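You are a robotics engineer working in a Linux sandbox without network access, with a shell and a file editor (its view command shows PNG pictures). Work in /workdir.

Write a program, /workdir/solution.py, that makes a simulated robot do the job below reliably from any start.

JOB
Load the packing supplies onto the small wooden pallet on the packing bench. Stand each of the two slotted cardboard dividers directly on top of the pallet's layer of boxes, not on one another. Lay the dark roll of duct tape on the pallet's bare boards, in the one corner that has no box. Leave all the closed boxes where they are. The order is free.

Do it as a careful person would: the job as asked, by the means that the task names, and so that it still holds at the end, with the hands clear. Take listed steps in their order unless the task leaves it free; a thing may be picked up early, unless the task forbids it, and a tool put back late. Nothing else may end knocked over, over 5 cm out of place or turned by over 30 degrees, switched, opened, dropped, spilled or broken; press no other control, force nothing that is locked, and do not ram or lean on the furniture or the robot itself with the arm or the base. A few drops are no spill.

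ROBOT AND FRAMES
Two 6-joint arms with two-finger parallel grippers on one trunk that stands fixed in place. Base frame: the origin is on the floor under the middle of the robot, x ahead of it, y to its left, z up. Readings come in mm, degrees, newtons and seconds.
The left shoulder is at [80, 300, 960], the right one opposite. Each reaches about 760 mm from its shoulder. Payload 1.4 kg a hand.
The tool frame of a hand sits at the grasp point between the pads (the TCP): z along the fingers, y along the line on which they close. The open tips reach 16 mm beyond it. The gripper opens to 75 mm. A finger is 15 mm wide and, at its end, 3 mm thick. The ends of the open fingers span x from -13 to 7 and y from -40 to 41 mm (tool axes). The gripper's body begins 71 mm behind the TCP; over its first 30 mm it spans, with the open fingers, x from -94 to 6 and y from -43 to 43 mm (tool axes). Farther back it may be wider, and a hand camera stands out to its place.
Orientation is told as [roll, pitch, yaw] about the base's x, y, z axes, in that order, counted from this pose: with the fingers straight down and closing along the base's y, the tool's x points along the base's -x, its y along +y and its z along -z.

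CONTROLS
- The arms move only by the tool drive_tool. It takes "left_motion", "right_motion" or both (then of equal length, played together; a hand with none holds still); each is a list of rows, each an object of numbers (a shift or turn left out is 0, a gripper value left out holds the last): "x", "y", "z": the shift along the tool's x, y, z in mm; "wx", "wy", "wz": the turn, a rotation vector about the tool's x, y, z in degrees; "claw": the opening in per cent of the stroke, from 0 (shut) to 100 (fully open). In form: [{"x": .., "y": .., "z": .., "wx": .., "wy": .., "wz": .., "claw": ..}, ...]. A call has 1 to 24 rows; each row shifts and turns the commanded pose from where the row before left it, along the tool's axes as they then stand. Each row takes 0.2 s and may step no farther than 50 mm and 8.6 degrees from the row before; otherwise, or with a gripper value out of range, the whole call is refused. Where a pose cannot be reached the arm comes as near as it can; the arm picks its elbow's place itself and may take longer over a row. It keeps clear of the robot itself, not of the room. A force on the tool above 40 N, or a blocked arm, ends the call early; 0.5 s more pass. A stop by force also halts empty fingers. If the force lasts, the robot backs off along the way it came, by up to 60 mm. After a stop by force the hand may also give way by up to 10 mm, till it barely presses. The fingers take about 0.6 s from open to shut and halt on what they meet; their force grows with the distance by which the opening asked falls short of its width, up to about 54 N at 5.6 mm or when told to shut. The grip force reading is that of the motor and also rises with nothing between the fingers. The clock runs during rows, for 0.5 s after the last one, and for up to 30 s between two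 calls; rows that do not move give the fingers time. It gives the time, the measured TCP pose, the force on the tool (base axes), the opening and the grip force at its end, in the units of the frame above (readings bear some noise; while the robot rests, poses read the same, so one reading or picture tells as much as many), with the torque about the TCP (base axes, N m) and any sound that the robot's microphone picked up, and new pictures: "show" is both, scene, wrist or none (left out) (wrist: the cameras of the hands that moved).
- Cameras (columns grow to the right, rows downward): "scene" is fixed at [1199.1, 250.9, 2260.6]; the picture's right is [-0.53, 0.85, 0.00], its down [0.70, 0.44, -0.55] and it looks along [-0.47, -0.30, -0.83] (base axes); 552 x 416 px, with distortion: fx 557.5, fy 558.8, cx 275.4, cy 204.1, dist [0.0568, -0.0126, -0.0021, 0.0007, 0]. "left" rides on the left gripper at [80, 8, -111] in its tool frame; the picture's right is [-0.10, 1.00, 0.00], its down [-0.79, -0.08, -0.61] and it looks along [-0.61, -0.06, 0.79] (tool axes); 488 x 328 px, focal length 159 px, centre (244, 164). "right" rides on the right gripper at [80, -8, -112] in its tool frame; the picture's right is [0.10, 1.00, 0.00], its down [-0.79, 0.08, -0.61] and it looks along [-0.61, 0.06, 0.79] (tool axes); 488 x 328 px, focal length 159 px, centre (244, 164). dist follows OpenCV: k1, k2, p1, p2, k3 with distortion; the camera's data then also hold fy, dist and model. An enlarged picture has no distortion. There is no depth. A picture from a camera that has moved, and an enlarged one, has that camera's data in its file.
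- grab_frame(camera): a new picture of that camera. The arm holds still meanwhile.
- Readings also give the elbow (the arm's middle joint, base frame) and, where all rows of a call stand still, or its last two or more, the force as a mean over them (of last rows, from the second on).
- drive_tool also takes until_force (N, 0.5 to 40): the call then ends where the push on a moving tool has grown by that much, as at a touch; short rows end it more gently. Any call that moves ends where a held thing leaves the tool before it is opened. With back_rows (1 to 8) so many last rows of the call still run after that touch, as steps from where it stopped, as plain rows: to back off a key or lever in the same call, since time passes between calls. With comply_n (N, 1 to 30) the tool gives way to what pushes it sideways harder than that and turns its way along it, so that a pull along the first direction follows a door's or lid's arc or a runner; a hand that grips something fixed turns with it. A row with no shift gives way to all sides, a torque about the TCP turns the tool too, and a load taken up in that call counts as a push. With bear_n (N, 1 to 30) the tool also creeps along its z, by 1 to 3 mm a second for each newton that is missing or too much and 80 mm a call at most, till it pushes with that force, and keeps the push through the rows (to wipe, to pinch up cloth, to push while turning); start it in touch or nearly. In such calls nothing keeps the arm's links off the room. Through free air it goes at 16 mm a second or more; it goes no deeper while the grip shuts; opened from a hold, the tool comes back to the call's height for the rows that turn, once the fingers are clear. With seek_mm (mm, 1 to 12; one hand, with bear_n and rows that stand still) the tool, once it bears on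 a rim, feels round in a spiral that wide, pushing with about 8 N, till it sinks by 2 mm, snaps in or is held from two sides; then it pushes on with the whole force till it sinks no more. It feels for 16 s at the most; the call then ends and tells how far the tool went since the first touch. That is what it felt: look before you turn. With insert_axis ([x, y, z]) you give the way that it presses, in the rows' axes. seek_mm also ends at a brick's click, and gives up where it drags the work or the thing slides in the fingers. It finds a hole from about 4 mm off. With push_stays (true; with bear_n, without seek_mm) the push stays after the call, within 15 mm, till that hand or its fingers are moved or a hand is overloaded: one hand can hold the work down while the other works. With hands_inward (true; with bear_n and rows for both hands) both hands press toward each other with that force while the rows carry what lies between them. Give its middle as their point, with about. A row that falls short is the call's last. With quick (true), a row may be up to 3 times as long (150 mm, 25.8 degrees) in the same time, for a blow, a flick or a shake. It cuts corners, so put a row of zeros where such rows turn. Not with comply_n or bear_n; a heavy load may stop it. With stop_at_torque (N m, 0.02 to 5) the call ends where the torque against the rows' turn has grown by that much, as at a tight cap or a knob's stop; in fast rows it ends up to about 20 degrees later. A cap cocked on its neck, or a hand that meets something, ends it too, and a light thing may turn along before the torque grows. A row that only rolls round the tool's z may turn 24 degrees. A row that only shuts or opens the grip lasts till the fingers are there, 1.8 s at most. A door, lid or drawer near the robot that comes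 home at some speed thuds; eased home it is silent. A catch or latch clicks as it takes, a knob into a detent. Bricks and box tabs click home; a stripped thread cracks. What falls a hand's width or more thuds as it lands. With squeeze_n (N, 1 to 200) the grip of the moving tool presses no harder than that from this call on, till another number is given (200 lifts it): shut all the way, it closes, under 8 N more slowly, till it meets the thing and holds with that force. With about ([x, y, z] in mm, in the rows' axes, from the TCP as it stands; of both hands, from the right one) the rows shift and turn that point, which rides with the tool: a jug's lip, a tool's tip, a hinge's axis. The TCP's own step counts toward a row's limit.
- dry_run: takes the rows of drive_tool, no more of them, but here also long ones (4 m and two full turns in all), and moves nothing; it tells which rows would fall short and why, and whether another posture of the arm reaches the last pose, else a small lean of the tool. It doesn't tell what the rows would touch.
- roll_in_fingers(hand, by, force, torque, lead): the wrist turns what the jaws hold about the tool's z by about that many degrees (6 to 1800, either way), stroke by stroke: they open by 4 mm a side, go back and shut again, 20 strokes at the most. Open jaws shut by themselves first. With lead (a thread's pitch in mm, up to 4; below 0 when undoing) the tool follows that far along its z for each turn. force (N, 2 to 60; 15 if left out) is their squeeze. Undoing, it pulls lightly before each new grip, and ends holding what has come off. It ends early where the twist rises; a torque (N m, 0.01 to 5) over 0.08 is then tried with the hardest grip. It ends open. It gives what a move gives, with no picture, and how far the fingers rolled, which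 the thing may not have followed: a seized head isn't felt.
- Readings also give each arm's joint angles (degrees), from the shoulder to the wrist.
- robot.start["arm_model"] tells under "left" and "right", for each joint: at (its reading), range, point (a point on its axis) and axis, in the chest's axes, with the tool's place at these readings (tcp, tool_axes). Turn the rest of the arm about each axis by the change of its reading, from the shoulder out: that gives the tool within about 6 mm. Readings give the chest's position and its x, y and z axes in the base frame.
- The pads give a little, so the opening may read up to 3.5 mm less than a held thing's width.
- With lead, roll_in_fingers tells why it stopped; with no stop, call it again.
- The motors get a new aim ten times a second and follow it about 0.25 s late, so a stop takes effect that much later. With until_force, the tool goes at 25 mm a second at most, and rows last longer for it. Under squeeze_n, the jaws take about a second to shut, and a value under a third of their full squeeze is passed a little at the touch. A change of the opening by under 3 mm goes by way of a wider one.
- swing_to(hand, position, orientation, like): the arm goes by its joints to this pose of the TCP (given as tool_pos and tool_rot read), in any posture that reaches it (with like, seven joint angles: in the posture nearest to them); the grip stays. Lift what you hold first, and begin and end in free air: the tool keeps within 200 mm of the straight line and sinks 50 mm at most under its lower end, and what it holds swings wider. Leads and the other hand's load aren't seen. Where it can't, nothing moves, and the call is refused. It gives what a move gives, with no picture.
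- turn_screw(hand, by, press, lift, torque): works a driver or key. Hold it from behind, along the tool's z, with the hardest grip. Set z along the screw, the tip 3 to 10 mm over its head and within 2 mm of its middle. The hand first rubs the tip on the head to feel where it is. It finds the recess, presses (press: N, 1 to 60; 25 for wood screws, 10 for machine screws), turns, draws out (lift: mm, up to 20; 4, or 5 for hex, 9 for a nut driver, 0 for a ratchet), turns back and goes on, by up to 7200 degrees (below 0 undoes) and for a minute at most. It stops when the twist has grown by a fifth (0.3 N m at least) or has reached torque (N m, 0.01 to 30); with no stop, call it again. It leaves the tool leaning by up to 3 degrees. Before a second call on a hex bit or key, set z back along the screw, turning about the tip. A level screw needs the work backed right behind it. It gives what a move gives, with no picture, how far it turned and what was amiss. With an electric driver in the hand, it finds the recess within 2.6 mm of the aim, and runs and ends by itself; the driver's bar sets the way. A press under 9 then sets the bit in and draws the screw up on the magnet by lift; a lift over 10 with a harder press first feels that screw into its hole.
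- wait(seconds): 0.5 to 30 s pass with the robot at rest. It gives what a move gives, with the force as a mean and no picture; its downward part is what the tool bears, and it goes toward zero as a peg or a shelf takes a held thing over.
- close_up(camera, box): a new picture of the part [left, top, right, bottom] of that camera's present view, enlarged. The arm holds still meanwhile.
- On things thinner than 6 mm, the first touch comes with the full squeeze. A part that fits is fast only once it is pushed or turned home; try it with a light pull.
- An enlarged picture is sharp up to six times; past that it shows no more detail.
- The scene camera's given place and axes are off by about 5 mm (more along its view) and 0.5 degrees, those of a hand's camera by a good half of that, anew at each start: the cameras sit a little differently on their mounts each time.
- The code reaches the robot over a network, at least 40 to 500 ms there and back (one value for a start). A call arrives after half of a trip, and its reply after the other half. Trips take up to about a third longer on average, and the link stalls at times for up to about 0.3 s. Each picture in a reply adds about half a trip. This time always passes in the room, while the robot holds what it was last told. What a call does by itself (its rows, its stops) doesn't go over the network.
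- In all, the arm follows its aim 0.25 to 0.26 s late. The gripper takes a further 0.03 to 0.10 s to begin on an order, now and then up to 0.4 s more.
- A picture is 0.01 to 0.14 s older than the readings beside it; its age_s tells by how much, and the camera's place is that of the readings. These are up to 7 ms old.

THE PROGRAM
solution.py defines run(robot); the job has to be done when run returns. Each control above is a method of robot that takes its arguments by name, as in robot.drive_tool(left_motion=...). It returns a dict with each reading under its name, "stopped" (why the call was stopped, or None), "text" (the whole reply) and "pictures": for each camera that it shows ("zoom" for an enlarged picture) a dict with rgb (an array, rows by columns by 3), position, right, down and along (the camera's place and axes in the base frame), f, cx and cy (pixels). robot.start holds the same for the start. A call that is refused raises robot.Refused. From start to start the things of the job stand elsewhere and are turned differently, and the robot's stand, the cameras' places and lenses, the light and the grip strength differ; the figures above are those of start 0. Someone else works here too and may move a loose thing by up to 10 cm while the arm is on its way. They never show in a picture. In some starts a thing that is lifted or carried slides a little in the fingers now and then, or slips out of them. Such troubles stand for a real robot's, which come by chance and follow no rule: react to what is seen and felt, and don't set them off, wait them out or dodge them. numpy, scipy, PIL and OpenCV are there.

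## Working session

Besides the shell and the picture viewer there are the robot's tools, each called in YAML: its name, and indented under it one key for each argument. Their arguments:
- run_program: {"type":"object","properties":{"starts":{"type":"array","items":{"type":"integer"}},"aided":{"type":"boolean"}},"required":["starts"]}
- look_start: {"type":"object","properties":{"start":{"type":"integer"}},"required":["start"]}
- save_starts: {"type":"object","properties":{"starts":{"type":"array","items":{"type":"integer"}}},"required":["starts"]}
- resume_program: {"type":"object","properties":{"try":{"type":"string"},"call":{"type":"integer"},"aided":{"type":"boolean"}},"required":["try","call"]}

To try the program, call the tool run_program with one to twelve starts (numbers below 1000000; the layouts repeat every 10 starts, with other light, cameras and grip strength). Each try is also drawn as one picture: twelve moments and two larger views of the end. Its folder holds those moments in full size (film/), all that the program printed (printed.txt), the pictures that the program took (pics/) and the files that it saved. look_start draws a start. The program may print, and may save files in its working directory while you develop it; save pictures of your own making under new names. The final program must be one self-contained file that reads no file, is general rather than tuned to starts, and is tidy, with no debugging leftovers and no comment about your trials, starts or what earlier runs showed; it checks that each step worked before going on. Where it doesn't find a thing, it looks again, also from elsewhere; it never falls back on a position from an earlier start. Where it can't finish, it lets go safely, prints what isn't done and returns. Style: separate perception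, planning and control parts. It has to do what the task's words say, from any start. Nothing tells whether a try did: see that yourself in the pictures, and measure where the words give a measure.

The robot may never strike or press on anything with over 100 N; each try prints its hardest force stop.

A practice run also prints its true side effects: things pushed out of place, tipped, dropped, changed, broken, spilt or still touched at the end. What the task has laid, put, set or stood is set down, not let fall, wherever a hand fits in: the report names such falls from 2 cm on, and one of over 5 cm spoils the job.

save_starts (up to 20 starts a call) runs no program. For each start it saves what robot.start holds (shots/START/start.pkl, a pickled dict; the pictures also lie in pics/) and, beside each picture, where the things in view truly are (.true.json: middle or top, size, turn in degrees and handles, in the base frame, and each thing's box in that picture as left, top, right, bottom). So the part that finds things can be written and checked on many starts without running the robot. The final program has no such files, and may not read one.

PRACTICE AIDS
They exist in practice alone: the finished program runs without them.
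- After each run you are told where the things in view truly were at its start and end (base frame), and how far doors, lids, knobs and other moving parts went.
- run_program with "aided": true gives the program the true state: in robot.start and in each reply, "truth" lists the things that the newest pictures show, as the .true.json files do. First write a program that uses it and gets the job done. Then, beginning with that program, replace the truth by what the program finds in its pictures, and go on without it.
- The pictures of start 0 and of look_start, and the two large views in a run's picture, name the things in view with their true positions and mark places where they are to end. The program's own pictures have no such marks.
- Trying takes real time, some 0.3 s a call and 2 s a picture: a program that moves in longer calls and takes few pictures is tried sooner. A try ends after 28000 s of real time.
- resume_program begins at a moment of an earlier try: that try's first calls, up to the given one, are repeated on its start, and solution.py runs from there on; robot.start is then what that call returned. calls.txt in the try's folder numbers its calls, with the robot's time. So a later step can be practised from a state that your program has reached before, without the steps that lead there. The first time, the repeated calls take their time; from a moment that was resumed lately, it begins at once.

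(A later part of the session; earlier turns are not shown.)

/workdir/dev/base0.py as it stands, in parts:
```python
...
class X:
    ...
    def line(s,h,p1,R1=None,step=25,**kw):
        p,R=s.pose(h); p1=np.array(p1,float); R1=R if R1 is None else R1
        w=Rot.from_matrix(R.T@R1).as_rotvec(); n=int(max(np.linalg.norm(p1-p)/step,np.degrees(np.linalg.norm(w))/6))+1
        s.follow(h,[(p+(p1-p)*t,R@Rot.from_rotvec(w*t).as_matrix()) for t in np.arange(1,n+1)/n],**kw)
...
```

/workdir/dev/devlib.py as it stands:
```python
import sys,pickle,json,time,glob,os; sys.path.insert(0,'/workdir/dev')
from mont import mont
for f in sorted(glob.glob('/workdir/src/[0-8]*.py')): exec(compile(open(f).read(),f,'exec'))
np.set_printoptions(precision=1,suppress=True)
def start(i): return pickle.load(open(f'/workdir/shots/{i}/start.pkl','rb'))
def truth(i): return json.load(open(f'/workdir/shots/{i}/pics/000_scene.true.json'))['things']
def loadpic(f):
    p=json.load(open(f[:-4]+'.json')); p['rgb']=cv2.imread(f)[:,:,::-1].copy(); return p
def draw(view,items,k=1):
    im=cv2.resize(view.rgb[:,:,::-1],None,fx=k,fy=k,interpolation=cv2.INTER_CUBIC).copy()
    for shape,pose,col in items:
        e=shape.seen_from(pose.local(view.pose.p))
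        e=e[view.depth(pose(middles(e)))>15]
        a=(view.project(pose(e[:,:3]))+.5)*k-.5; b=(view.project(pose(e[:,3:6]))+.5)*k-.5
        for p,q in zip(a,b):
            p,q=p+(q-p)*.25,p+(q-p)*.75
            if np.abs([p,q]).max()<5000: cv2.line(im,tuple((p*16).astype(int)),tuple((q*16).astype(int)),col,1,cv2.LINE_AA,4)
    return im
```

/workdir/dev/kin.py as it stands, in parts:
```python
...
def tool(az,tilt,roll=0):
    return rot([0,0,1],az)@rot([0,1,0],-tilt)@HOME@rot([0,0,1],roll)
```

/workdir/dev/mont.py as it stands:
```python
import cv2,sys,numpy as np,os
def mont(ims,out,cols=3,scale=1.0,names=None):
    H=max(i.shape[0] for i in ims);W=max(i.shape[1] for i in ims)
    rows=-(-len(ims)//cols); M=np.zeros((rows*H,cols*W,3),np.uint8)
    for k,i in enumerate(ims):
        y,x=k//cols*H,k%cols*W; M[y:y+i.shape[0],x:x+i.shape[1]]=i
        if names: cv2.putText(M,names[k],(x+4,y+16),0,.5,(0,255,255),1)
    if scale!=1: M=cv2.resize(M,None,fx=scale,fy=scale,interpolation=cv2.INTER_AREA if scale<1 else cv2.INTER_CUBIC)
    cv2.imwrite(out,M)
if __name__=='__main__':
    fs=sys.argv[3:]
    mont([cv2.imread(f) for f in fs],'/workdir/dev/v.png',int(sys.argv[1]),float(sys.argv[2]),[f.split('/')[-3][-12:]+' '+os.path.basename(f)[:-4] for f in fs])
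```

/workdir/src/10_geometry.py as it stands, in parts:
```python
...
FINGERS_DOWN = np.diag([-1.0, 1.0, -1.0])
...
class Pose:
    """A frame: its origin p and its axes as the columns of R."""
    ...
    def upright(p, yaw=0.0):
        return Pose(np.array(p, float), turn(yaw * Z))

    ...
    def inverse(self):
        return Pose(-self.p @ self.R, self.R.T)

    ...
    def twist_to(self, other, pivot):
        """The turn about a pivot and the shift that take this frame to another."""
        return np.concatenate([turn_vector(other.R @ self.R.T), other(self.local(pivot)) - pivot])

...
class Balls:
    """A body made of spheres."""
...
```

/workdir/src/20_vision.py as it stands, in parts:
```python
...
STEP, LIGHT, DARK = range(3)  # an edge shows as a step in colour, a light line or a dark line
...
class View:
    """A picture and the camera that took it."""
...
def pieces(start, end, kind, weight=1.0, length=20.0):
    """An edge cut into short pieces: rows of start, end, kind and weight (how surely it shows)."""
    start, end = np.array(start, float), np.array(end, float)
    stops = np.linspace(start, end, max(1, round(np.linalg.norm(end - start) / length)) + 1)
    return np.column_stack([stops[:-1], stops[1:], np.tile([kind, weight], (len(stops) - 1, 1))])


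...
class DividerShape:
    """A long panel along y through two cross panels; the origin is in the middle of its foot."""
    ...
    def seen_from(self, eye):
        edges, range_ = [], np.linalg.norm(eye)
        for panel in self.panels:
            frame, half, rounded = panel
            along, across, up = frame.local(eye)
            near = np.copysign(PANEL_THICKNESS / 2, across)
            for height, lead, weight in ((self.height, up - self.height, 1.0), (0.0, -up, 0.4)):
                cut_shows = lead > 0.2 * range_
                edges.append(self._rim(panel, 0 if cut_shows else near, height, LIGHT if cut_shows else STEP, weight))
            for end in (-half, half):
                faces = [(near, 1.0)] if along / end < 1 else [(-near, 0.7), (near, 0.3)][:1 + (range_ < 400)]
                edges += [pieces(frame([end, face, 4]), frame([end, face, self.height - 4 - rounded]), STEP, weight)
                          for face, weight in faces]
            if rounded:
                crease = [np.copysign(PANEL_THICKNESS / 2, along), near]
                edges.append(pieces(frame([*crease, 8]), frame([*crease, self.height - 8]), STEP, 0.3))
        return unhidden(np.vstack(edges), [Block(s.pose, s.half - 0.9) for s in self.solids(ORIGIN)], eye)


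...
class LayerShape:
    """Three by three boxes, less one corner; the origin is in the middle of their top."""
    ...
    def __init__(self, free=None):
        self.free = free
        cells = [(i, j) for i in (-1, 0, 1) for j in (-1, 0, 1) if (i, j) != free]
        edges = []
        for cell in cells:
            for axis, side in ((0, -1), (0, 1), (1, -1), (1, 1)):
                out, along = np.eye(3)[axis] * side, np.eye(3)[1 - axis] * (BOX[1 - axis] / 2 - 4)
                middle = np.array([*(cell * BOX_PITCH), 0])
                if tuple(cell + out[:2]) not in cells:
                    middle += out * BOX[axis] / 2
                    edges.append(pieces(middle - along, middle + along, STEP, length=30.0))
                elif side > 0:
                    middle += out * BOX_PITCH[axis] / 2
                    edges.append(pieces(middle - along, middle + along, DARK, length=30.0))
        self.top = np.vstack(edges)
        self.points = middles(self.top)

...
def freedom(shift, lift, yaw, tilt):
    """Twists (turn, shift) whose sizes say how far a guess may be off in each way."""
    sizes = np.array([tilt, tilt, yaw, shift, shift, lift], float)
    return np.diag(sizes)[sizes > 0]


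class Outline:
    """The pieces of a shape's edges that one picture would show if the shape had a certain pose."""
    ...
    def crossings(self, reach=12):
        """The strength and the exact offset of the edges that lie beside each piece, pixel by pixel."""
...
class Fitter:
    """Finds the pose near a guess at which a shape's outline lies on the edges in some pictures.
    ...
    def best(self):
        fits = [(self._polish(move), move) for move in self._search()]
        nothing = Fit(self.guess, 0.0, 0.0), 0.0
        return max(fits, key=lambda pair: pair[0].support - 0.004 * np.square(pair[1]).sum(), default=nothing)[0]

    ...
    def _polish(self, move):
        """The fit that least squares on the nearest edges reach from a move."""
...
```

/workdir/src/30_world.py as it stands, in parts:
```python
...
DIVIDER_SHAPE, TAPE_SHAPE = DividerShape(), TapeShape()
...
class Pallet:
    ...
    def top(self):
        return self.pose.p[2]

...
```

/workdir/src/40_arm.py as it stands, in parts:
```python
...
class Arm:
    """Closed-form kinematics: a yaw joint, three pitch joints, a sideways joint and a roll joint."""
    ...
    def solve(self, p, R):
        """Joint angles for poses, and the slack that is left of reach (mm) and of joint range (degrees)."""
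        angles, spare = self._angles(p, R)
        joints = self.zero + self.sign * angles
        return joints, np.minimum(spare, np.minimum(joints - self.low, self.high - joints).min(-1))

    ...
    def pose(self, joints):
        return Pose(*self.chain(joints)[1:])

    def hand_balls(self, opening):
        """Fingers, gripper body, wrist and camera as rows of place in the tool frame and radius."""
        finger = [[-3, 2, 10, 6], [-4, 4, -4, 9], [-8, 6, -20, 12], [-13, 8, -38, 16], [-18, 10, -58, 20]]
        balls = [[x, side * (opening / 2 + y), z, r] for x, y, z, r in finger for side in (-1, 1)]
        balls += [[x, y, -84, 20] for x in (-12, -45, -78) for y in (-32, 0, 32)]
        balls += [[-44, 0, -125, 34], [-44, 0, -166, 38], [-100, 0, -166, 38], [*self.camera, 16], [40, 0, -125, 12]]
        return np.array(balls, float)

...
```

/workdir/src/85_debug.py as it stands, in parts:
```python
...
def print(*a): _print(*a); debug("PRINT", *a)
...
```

View /workdir/dev/v.png

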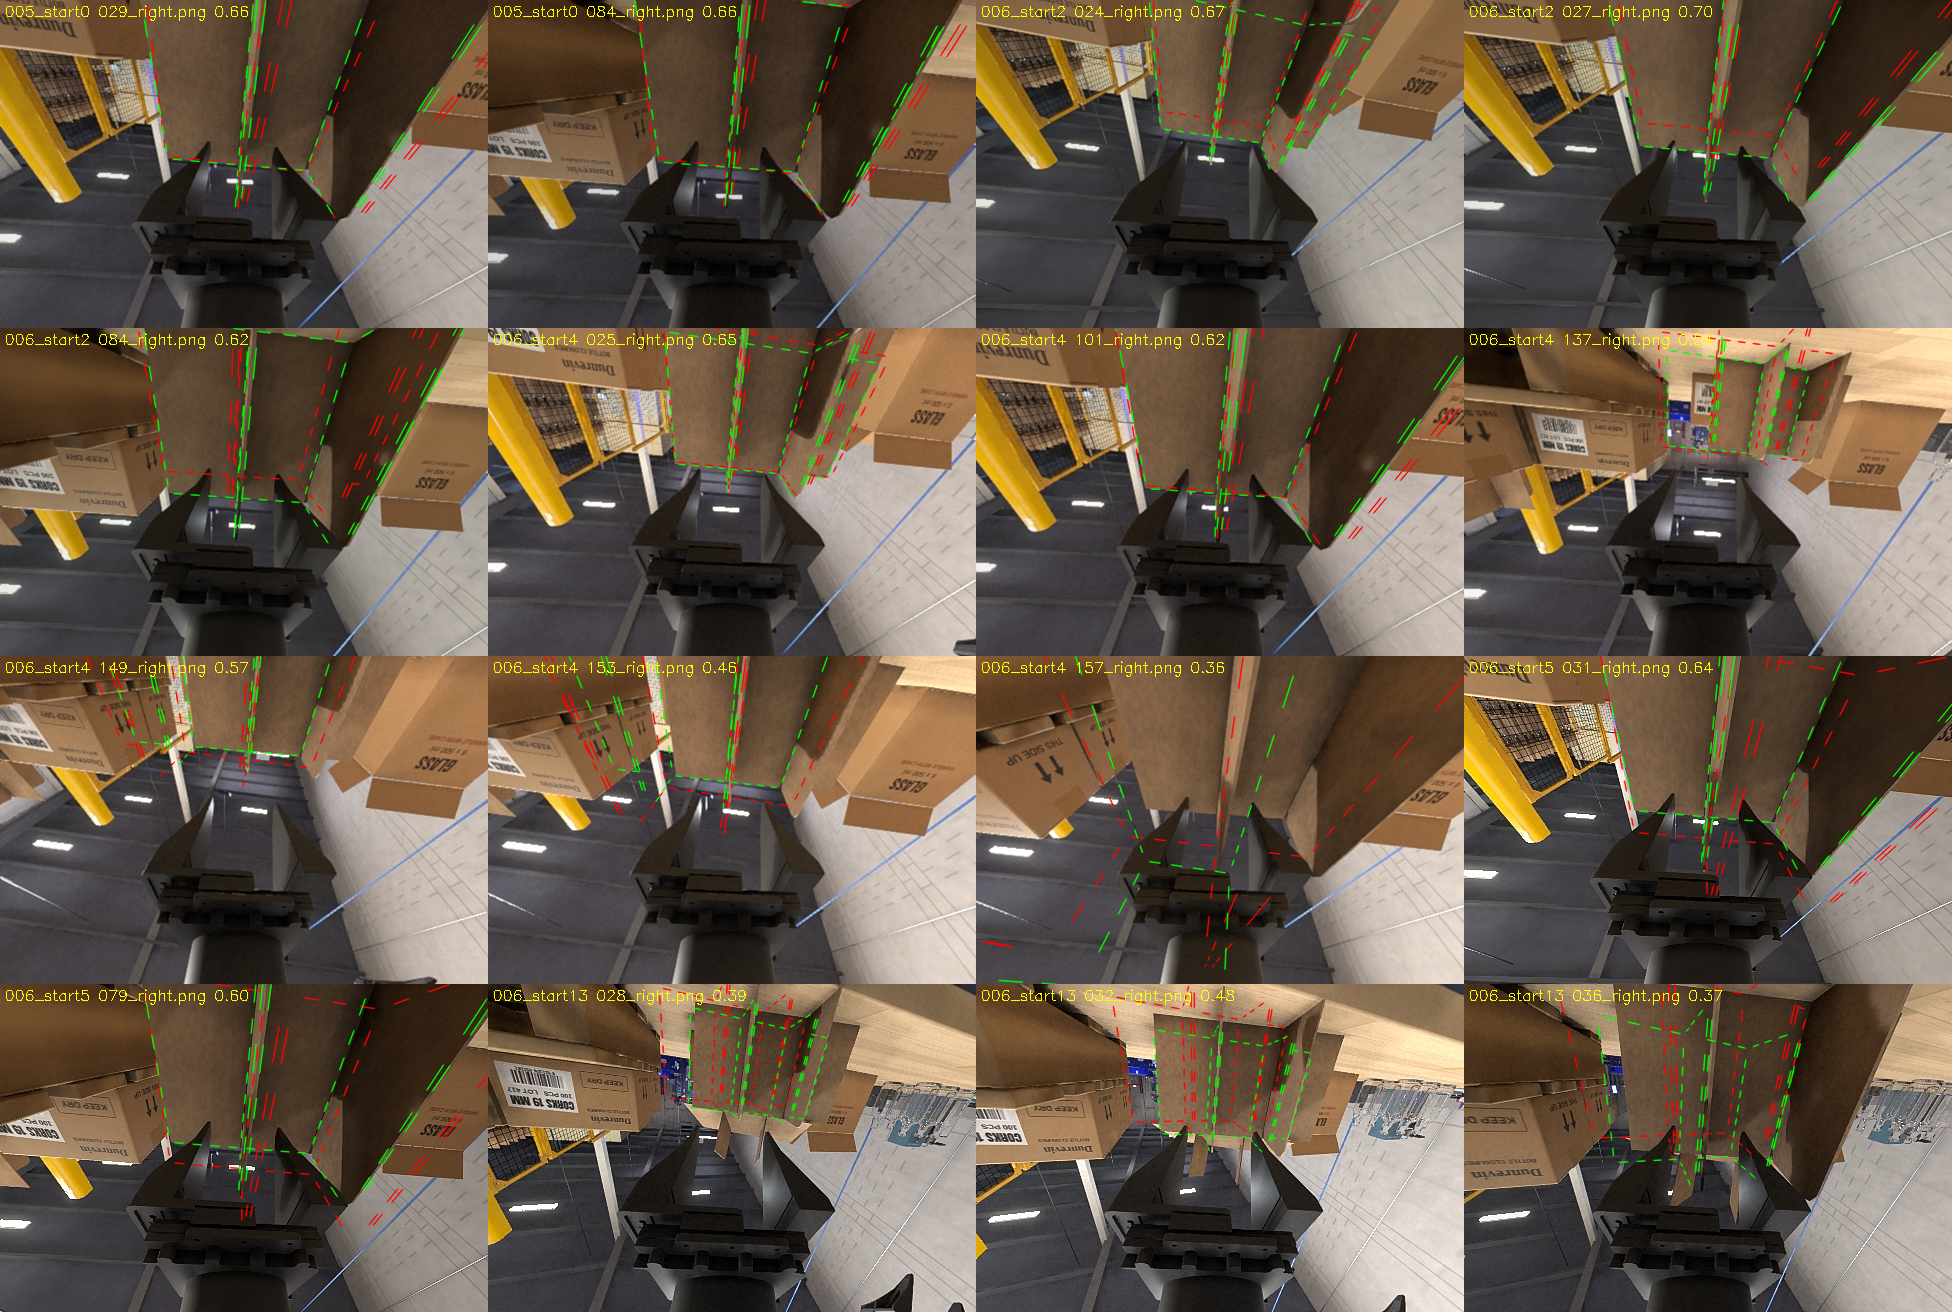

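```bash
cd /workdir && cat >> dev/devlib.py <<'E'
def draw_support(view,shape,pose,solids,k=2):
    im=cv2.resize(view.rgb[:,:,::-1],None,fx=k,fy=k,interpolation=cv2.INTER_CUBIC).copy()
    o=Outline(shape,pose,view,solids)
    if len(o.points):
        st,off=o.crossings(); b=(st*np.exp(-0.5*(off/1.3)**2)).max(1)
        for p,q,v in zip((o.start+.5)*k-.5,(o.end+.5)*k-.5,b):
            p,q=p+(q-p)*.3,p+(q-p)*.7
            cv2.line(im,tuple((p*16).astype(int)),tuple((q*16).astype(int)),(0,int(255*v),int(255*(1-v))),1,cv2.LINE_AA,4)
    return im
JD=np.array([1.2,1.0,1.2,3.0,2.2,2.5])
def mount(s,side):
    arm=Arm(s,side)
    read=Pose(np.array(s[side+'_tool_pos'],float),Rotation.from_euler('xyz',s[side+'_tool_rot'],degrees=True).as_matrix()@FINGERS_DOWN)
    return arm, read.inverse()@View(s['pictures'][side]).pose
def doubt(arm,tool):
    q=arm.solve(tool.p,tool.R)[0]; p0=arm.pose(q)
    return np.array([p0.twist_to(arm.pose(q+0.1*d),p0.p)*10 for d in np.diag(JD)])
E
cat > dev/t7.py <<'E'
exec(open('/workdir/dev/devlib.py').read())
ims=[]
for run,i,n,z in (('006_start1',1,19,1010),('006_start5',5,79,860),('006_start4',4,25,1010)):
    s=start(i); top=[t for t in truth(i) if t['name']=='pallet stack'][0]['top']
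    tp=Pose.upright([top[0]-90,top[1]+480,z])
    arm,m=mount(s,'right'); v=View(loadpic(f'runs/{run}/pics/{n:03d}_right.png')); tool=v.pose@m.inverse()
    zf=f'runs/{run}/pics/{n+1:03d}_zoom.png'
    views=[v]+([View(loadpic(zf))] if os.path.exists(zf) else [])
    balls=arm.hand_balls(60)[:-2]; sol=[Balls(tool(balls[:,:3]),balls[:,3])]
    tw=np.vstack([doubt(arm,tool),freedom(6,6,1.5,0.5)])
    fit=Fitter(DIVIDER_SHAPE,tp,views[:1],tw,sol,tool.p).best()
    fit2=Fitter(DIVIDER_SHAPE,fit.pose,views,tw/4,sol,tool.p).best()
    print(fit.support,fit2.support)
    ims+=[draw_support(views[0],DIVIDER_SHAPE,fit2.pose,sol)[:480],draw_support(views[-1],DIVIDER_SHAPE,fit2.pose,sol)[176:]]
mont(ims,'dev/v.png',2)
E
python3 dev/t7.py
```

```text
0.7270896451886772 0.4814451305617658
0.6044550259750947 0.6055118140112496
0.6542356608941167 0.6081327897464229
```

View /workdir/dev/v.png

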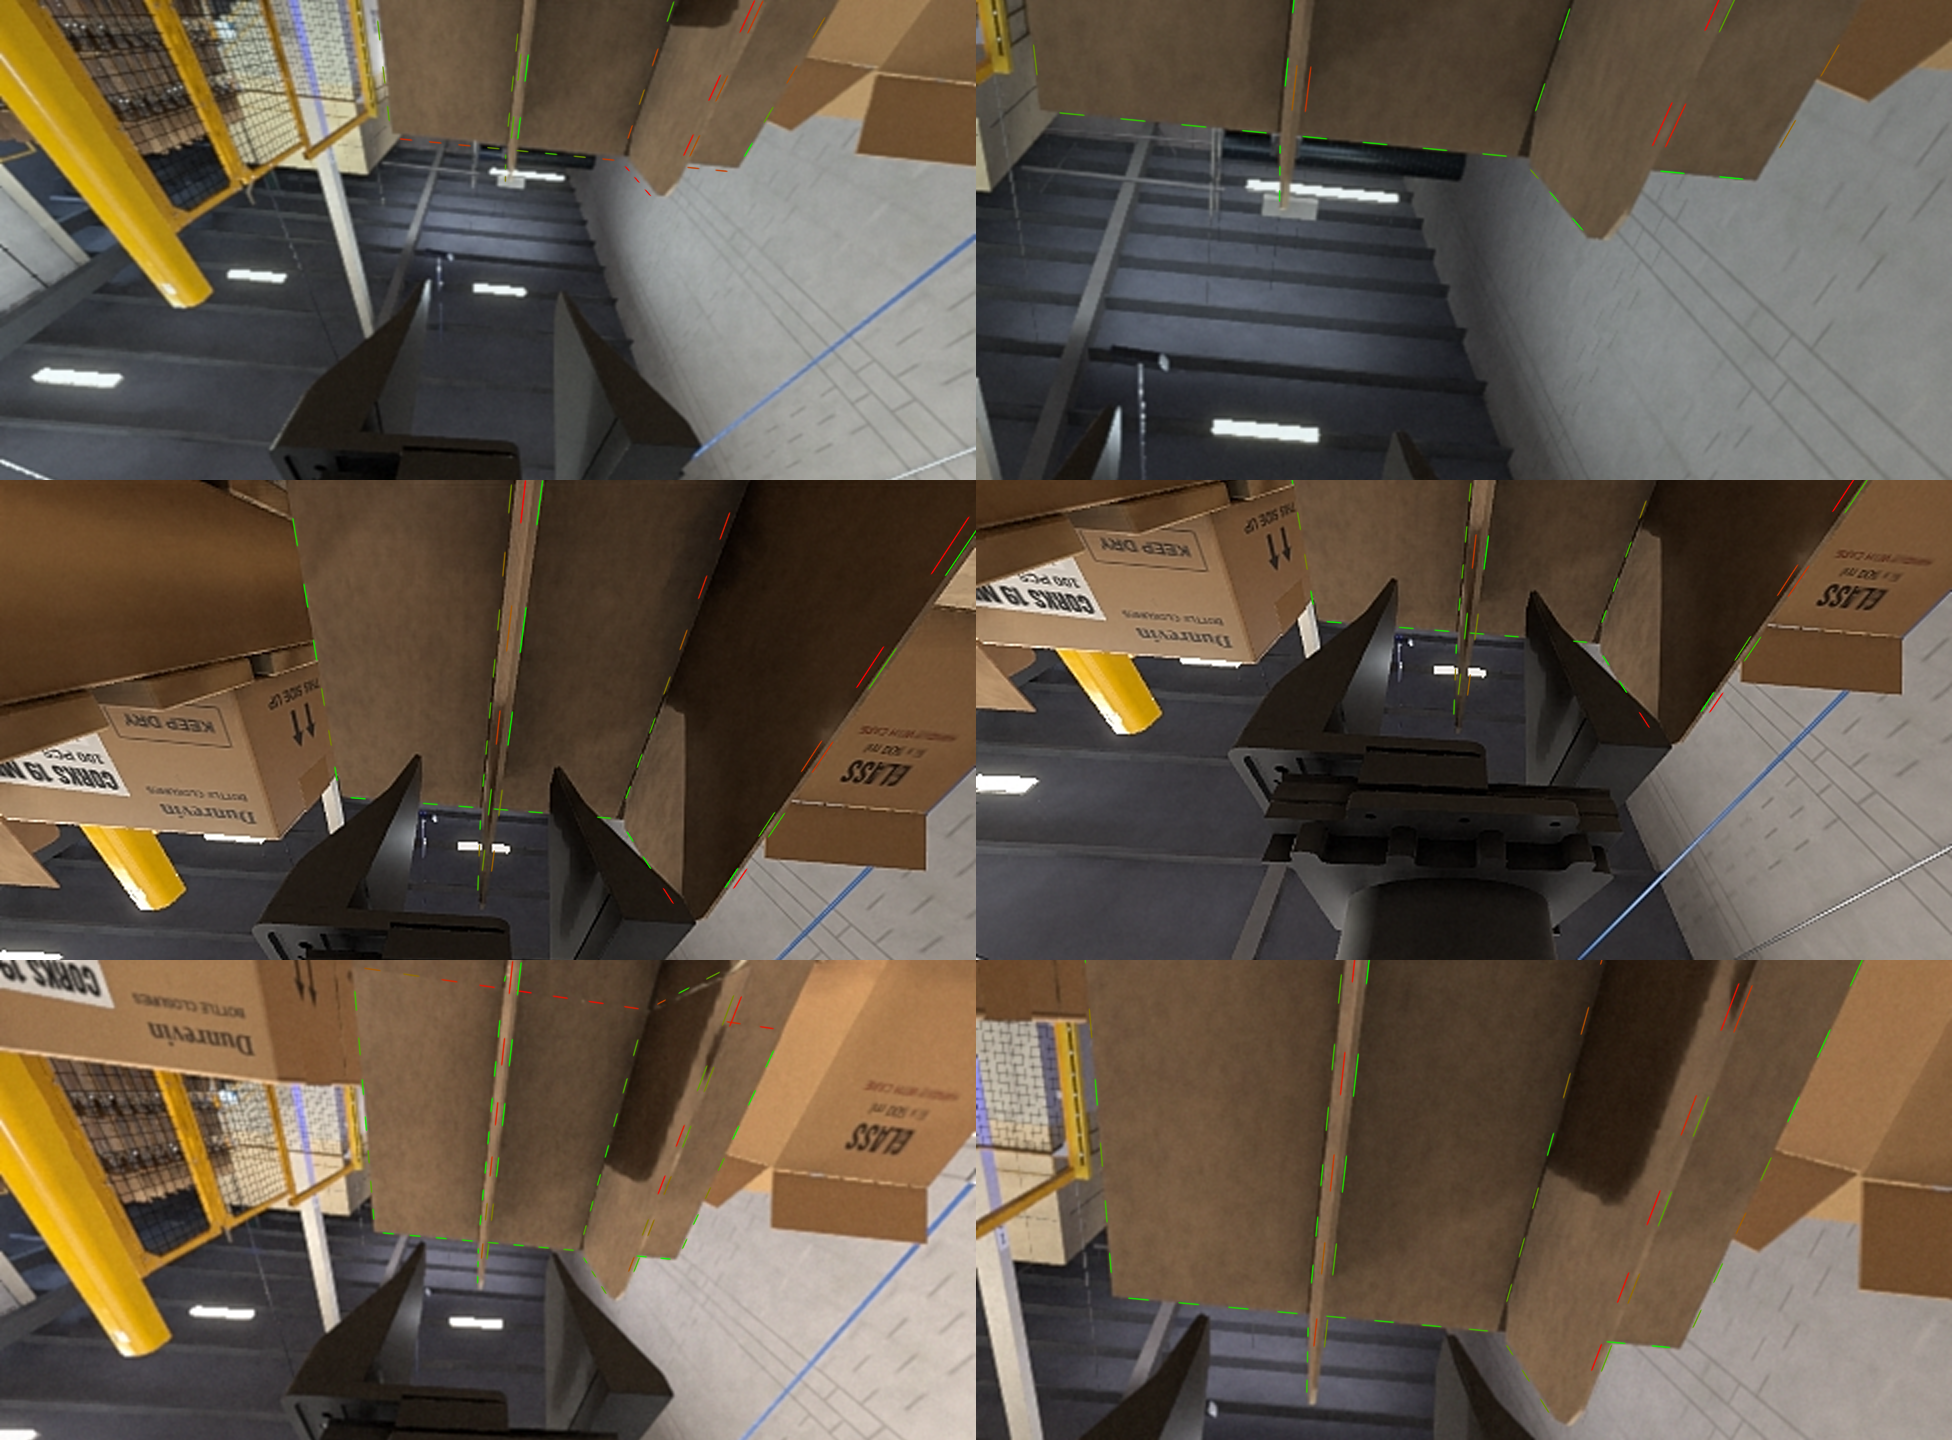

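```bash
cd /workdir && cat runs/006_start1/pics/019_right.json; echo; cat runs/006_start1/pics/020_zoom.json; echo; sed -n 15,20p runs/006_start1/calls.txt; sed -n 6,9p runs/006_start1/moves.txt | cut -c1-200
python3 - <<'E'
s=open('/workdir/src/20_vision.py').read()
a=s.index("                faces = [(near, 1.0)]"); b=s.index("            if rounded:\n                crease")
s=s[:a]+'''                face, weight = (near, 1.0) if along / end < 1 else (-near, 0.7)
                edges.append(pieces(frame([end, face, 4]), frame([end, face, self.height - 4 - rounded]), STEP, weight))
'''+s[b:]
s=s.replace("edges, range_ = [], np.linalg.norm(eye)","edges = []").replace("cut_shows = lead > 0.2 * range_","cut_shows = lead > 0.2 * np.linalg.norm(eye)")
open('/workdir/src/20_vision.py','w').write(s)
E
cat > dev/t8.py <<'E'
exec(open('/workdir/dev/devlib.py').read())
cases=[]
for run,i,ns,z in (('005_start0',0,(20,24,29),1010),('005_start0',0,(76,80,84),860),('006_start2',2,(24,27),1010),('006_start2',2,(76,80,84),860),('006_start5',5,(22,27,31),1010),('006_start5',5,(71,76,79),860),('006_start4',4,(20,25,101),1010)):
  for n in ns:
    s=start(i); top=[t for t in truth(i) if t['name']=='pallet stack'][0]['top']
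    tp=Pose.upright([top[0]-90,top[1]+480,z])
    arm,m=mount(s,'right'); v=View(loadpic(f'runs/{run}/pics/{n:03d}_right.png')); tool=v.pose@m.inverse()
    balls=arm.hand_balls(60)[:-2]; sol=[Balls(tool(balls[:,:3]),balls[:,3])]
    tw=np.vstack([doubt(arm,tool),freedom(6,6,1.5,0.5)])
    fit=Fitter(DIVIDER_SHAPE,tp,[v],tw,sol,tool.p).best()
    cases.append((v,fit.pose,sol,tool.p))
scenes=[]
for run,i in (('005_start0',0),('006_start1',1),('006_start2',2),('006_start4',4),('006_start5',5),('006_start13',13)):
    top=[t for t in truth(i) if t['name']=='pallet stack'][0]['top']
    ps=sorted(glob.glob(f'runs/{run}/pics/*_zoom.png'))
    vs=[View(loadpic(p)) for p in ps[:4]]
    L=LayerShape((-1,1)); f=Fitter(L,Pose.upright(top),vs[:2],freedom(8,8,.6,.6)).best()
    corr=Pose.upright(top)@f.pose.inverse()
    scenes.append((View(loadpic(ps[3]),corr),Pose.upright([top[0]-90,top[1]+480,1010])))
def ev(t,c,dx,dy):
    global PANEL_THICKNESS,CROSS_PANEL_Y,DIVIDER
    PANEL_THICKNESS,CROSS_PANEL_Y,DIVIDER=t,c,np.array([dx,dy,150.])
    sh=DividerShape()
    a=[Fitter(sh,p,[v],freedom(5,5,2,2),sol,piv)._polish(np.zeros(6)).support for v,p,sol,piv in cases]
    b=[Fitter(sh,p,[v],freedom(6,8,1,.5)).best() for v,p in scenes]
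    print(t,c,dx,dy,f'hand {np.mean(a):.3f} min {np.min(a):.2f} scene {np.mean([f.support for f in b]):.3f} min {np.min([f.support for f in b]):.2f}',np.mean([f.pose.p-p.p for f,(v,p) in zip(b,scenes)],0),np.array([f.pose.p[2]-p.p[2] for f,(v,p) in zip(b,scenes)]))
for a in ((3,41,164,246),(2.5,41,164,246),(2,41,164,246),(1.5,41,164,246),(2,40.5,164,246),(2,41.5,164,246),(2,41,163,246),(2,41,165,246),(2,41,164,245),(2,41,164,247)): ev(*a)
E
python3 dev/t8.py
```

```text
{"position": [245.4, 184.3, 1096.1], "right": [0.0208, 0.9958, -0.0891], "down": [-0.6848, 0.0792, 0.7244], "along": [0.7285, 0.046, 0.6835], "f": 158.8, "cx": 244.0, "cy": 164.0, "age_s": 0.039}
{"position": [245.4, 184.4, 1096.3], "right": [0.021, 0.9959, -0.0872], "down": [-0.6851, 0.0779, 0.7242], "along": [0.7281, 0.0446, 0.684], "f": 331.3, "cx": 133.5, "cy": 342.0, "age_s": 0.049}
15 28.3 s drive_tool
16 28.4 s grab_frame
17 28.6 s close_up
18 31.8 s drive_tool
19 35.5 s drive_tool
20 35.6 s grab_frame
21.4 right n1 read [ 261.1 -536.5 1238.9] sum [0 0 0] aim0 [ 259.4 -537.4 1240. ] op 60.0 F [-0.4, -1.3, 2.4] q [-49.3 -26.7  91.   44.   90.6  -0.1]  []
25.7 right n18 read [ 322.9  -64.1 1190. ] sum [ 102.3  425.9 -190.6] aim0 [ 259.4 -537.4 1240. ] op 60.0 F [0.9, -3.2, -1.4] q [ 69.3  -6.7  96.7  31.6 173.5  32.8]  []
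28.3 right n10 read [ 349.6  189.  1186.5] sum [ 19.5 255.7 -11.8] aim0 [ 322.7  -59.1 1193.9] op 60.0 F [-2.8, -11.7, -3.6] q [ 76.3  38.9  60.3 -32.1 165.9 -22. ]  []
31.8 right n12 read [ 341.7 -127.9 1192.5] sum [ -18.2 -325.6   25.9] aim0 [ 347.1  196.7 1180.1] op 60.0 F [0.8, 4.6, 3.0] q [ 59.4 -23.1 115.2   5.9 161.   10.6]  []
3 41 164 246 hand 0.755 min 0.61 scene 0.536 min 0.00 [0.2 0.5 2.4] [5.8 0.  0.  3.6 2.4 2.4]
2.5 41 164 246 hand 0.775 min 0.68 scene 0.551 min 0.00 [0.1 0.6 2.7] [6.1 0.  0.  4.  3.2 2.8]
2 41 164 246 hand 0.783 min 0.67 scene 0.560 min 0.00 [0.2 0.7 3. ] [6.5 0.  0.  4.6 3.8 3.2]
1.5 41 164 246 hand 0.792 min 0.71 scene 0.561 min 0.00 [0.2 0.8 3.3] [6.6 0.  0.  5.1 4.4 3.4]
2 40.5 164 246 hand 0.763 min 0.67 scene 0.495 min 0.00 [0.3 0.6 3.4] [8.2 0.  0.  4.4 4.2 3.5]
2 41.5 164 246 hand 0.774 min 0.67 scene 0.539 min 0.00 [0.  0.5 1.4] [3.2 0.  0.  2.8 1.5 0.9]
2 41 163 246 hand 0.791 min 0.70 scene 0.556 min 0.00 [0.2 0.7 3.1] [6.6 0.  0.  4.7 4.  3.2]
2 41 165 246 hand 0.776 min 0.67 scene 0.558 min 0.00 [0.2 0.7 2.9] [6.2 0.  0.  4.5 3.6 3.1]
2 41 164 245 hand 0.772 min 0.61 scene 0.564 min 0.00 [0.4 0.9 4.6] [9.8 0.  0.  6.5 5.7 5.7]
2 41 164 247 hand 0.785 min 0.71 scene 0.540 min 0.00 [0.  0.4 1.4] [2.9 0.  0.  2.7 2.  0.6]
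```

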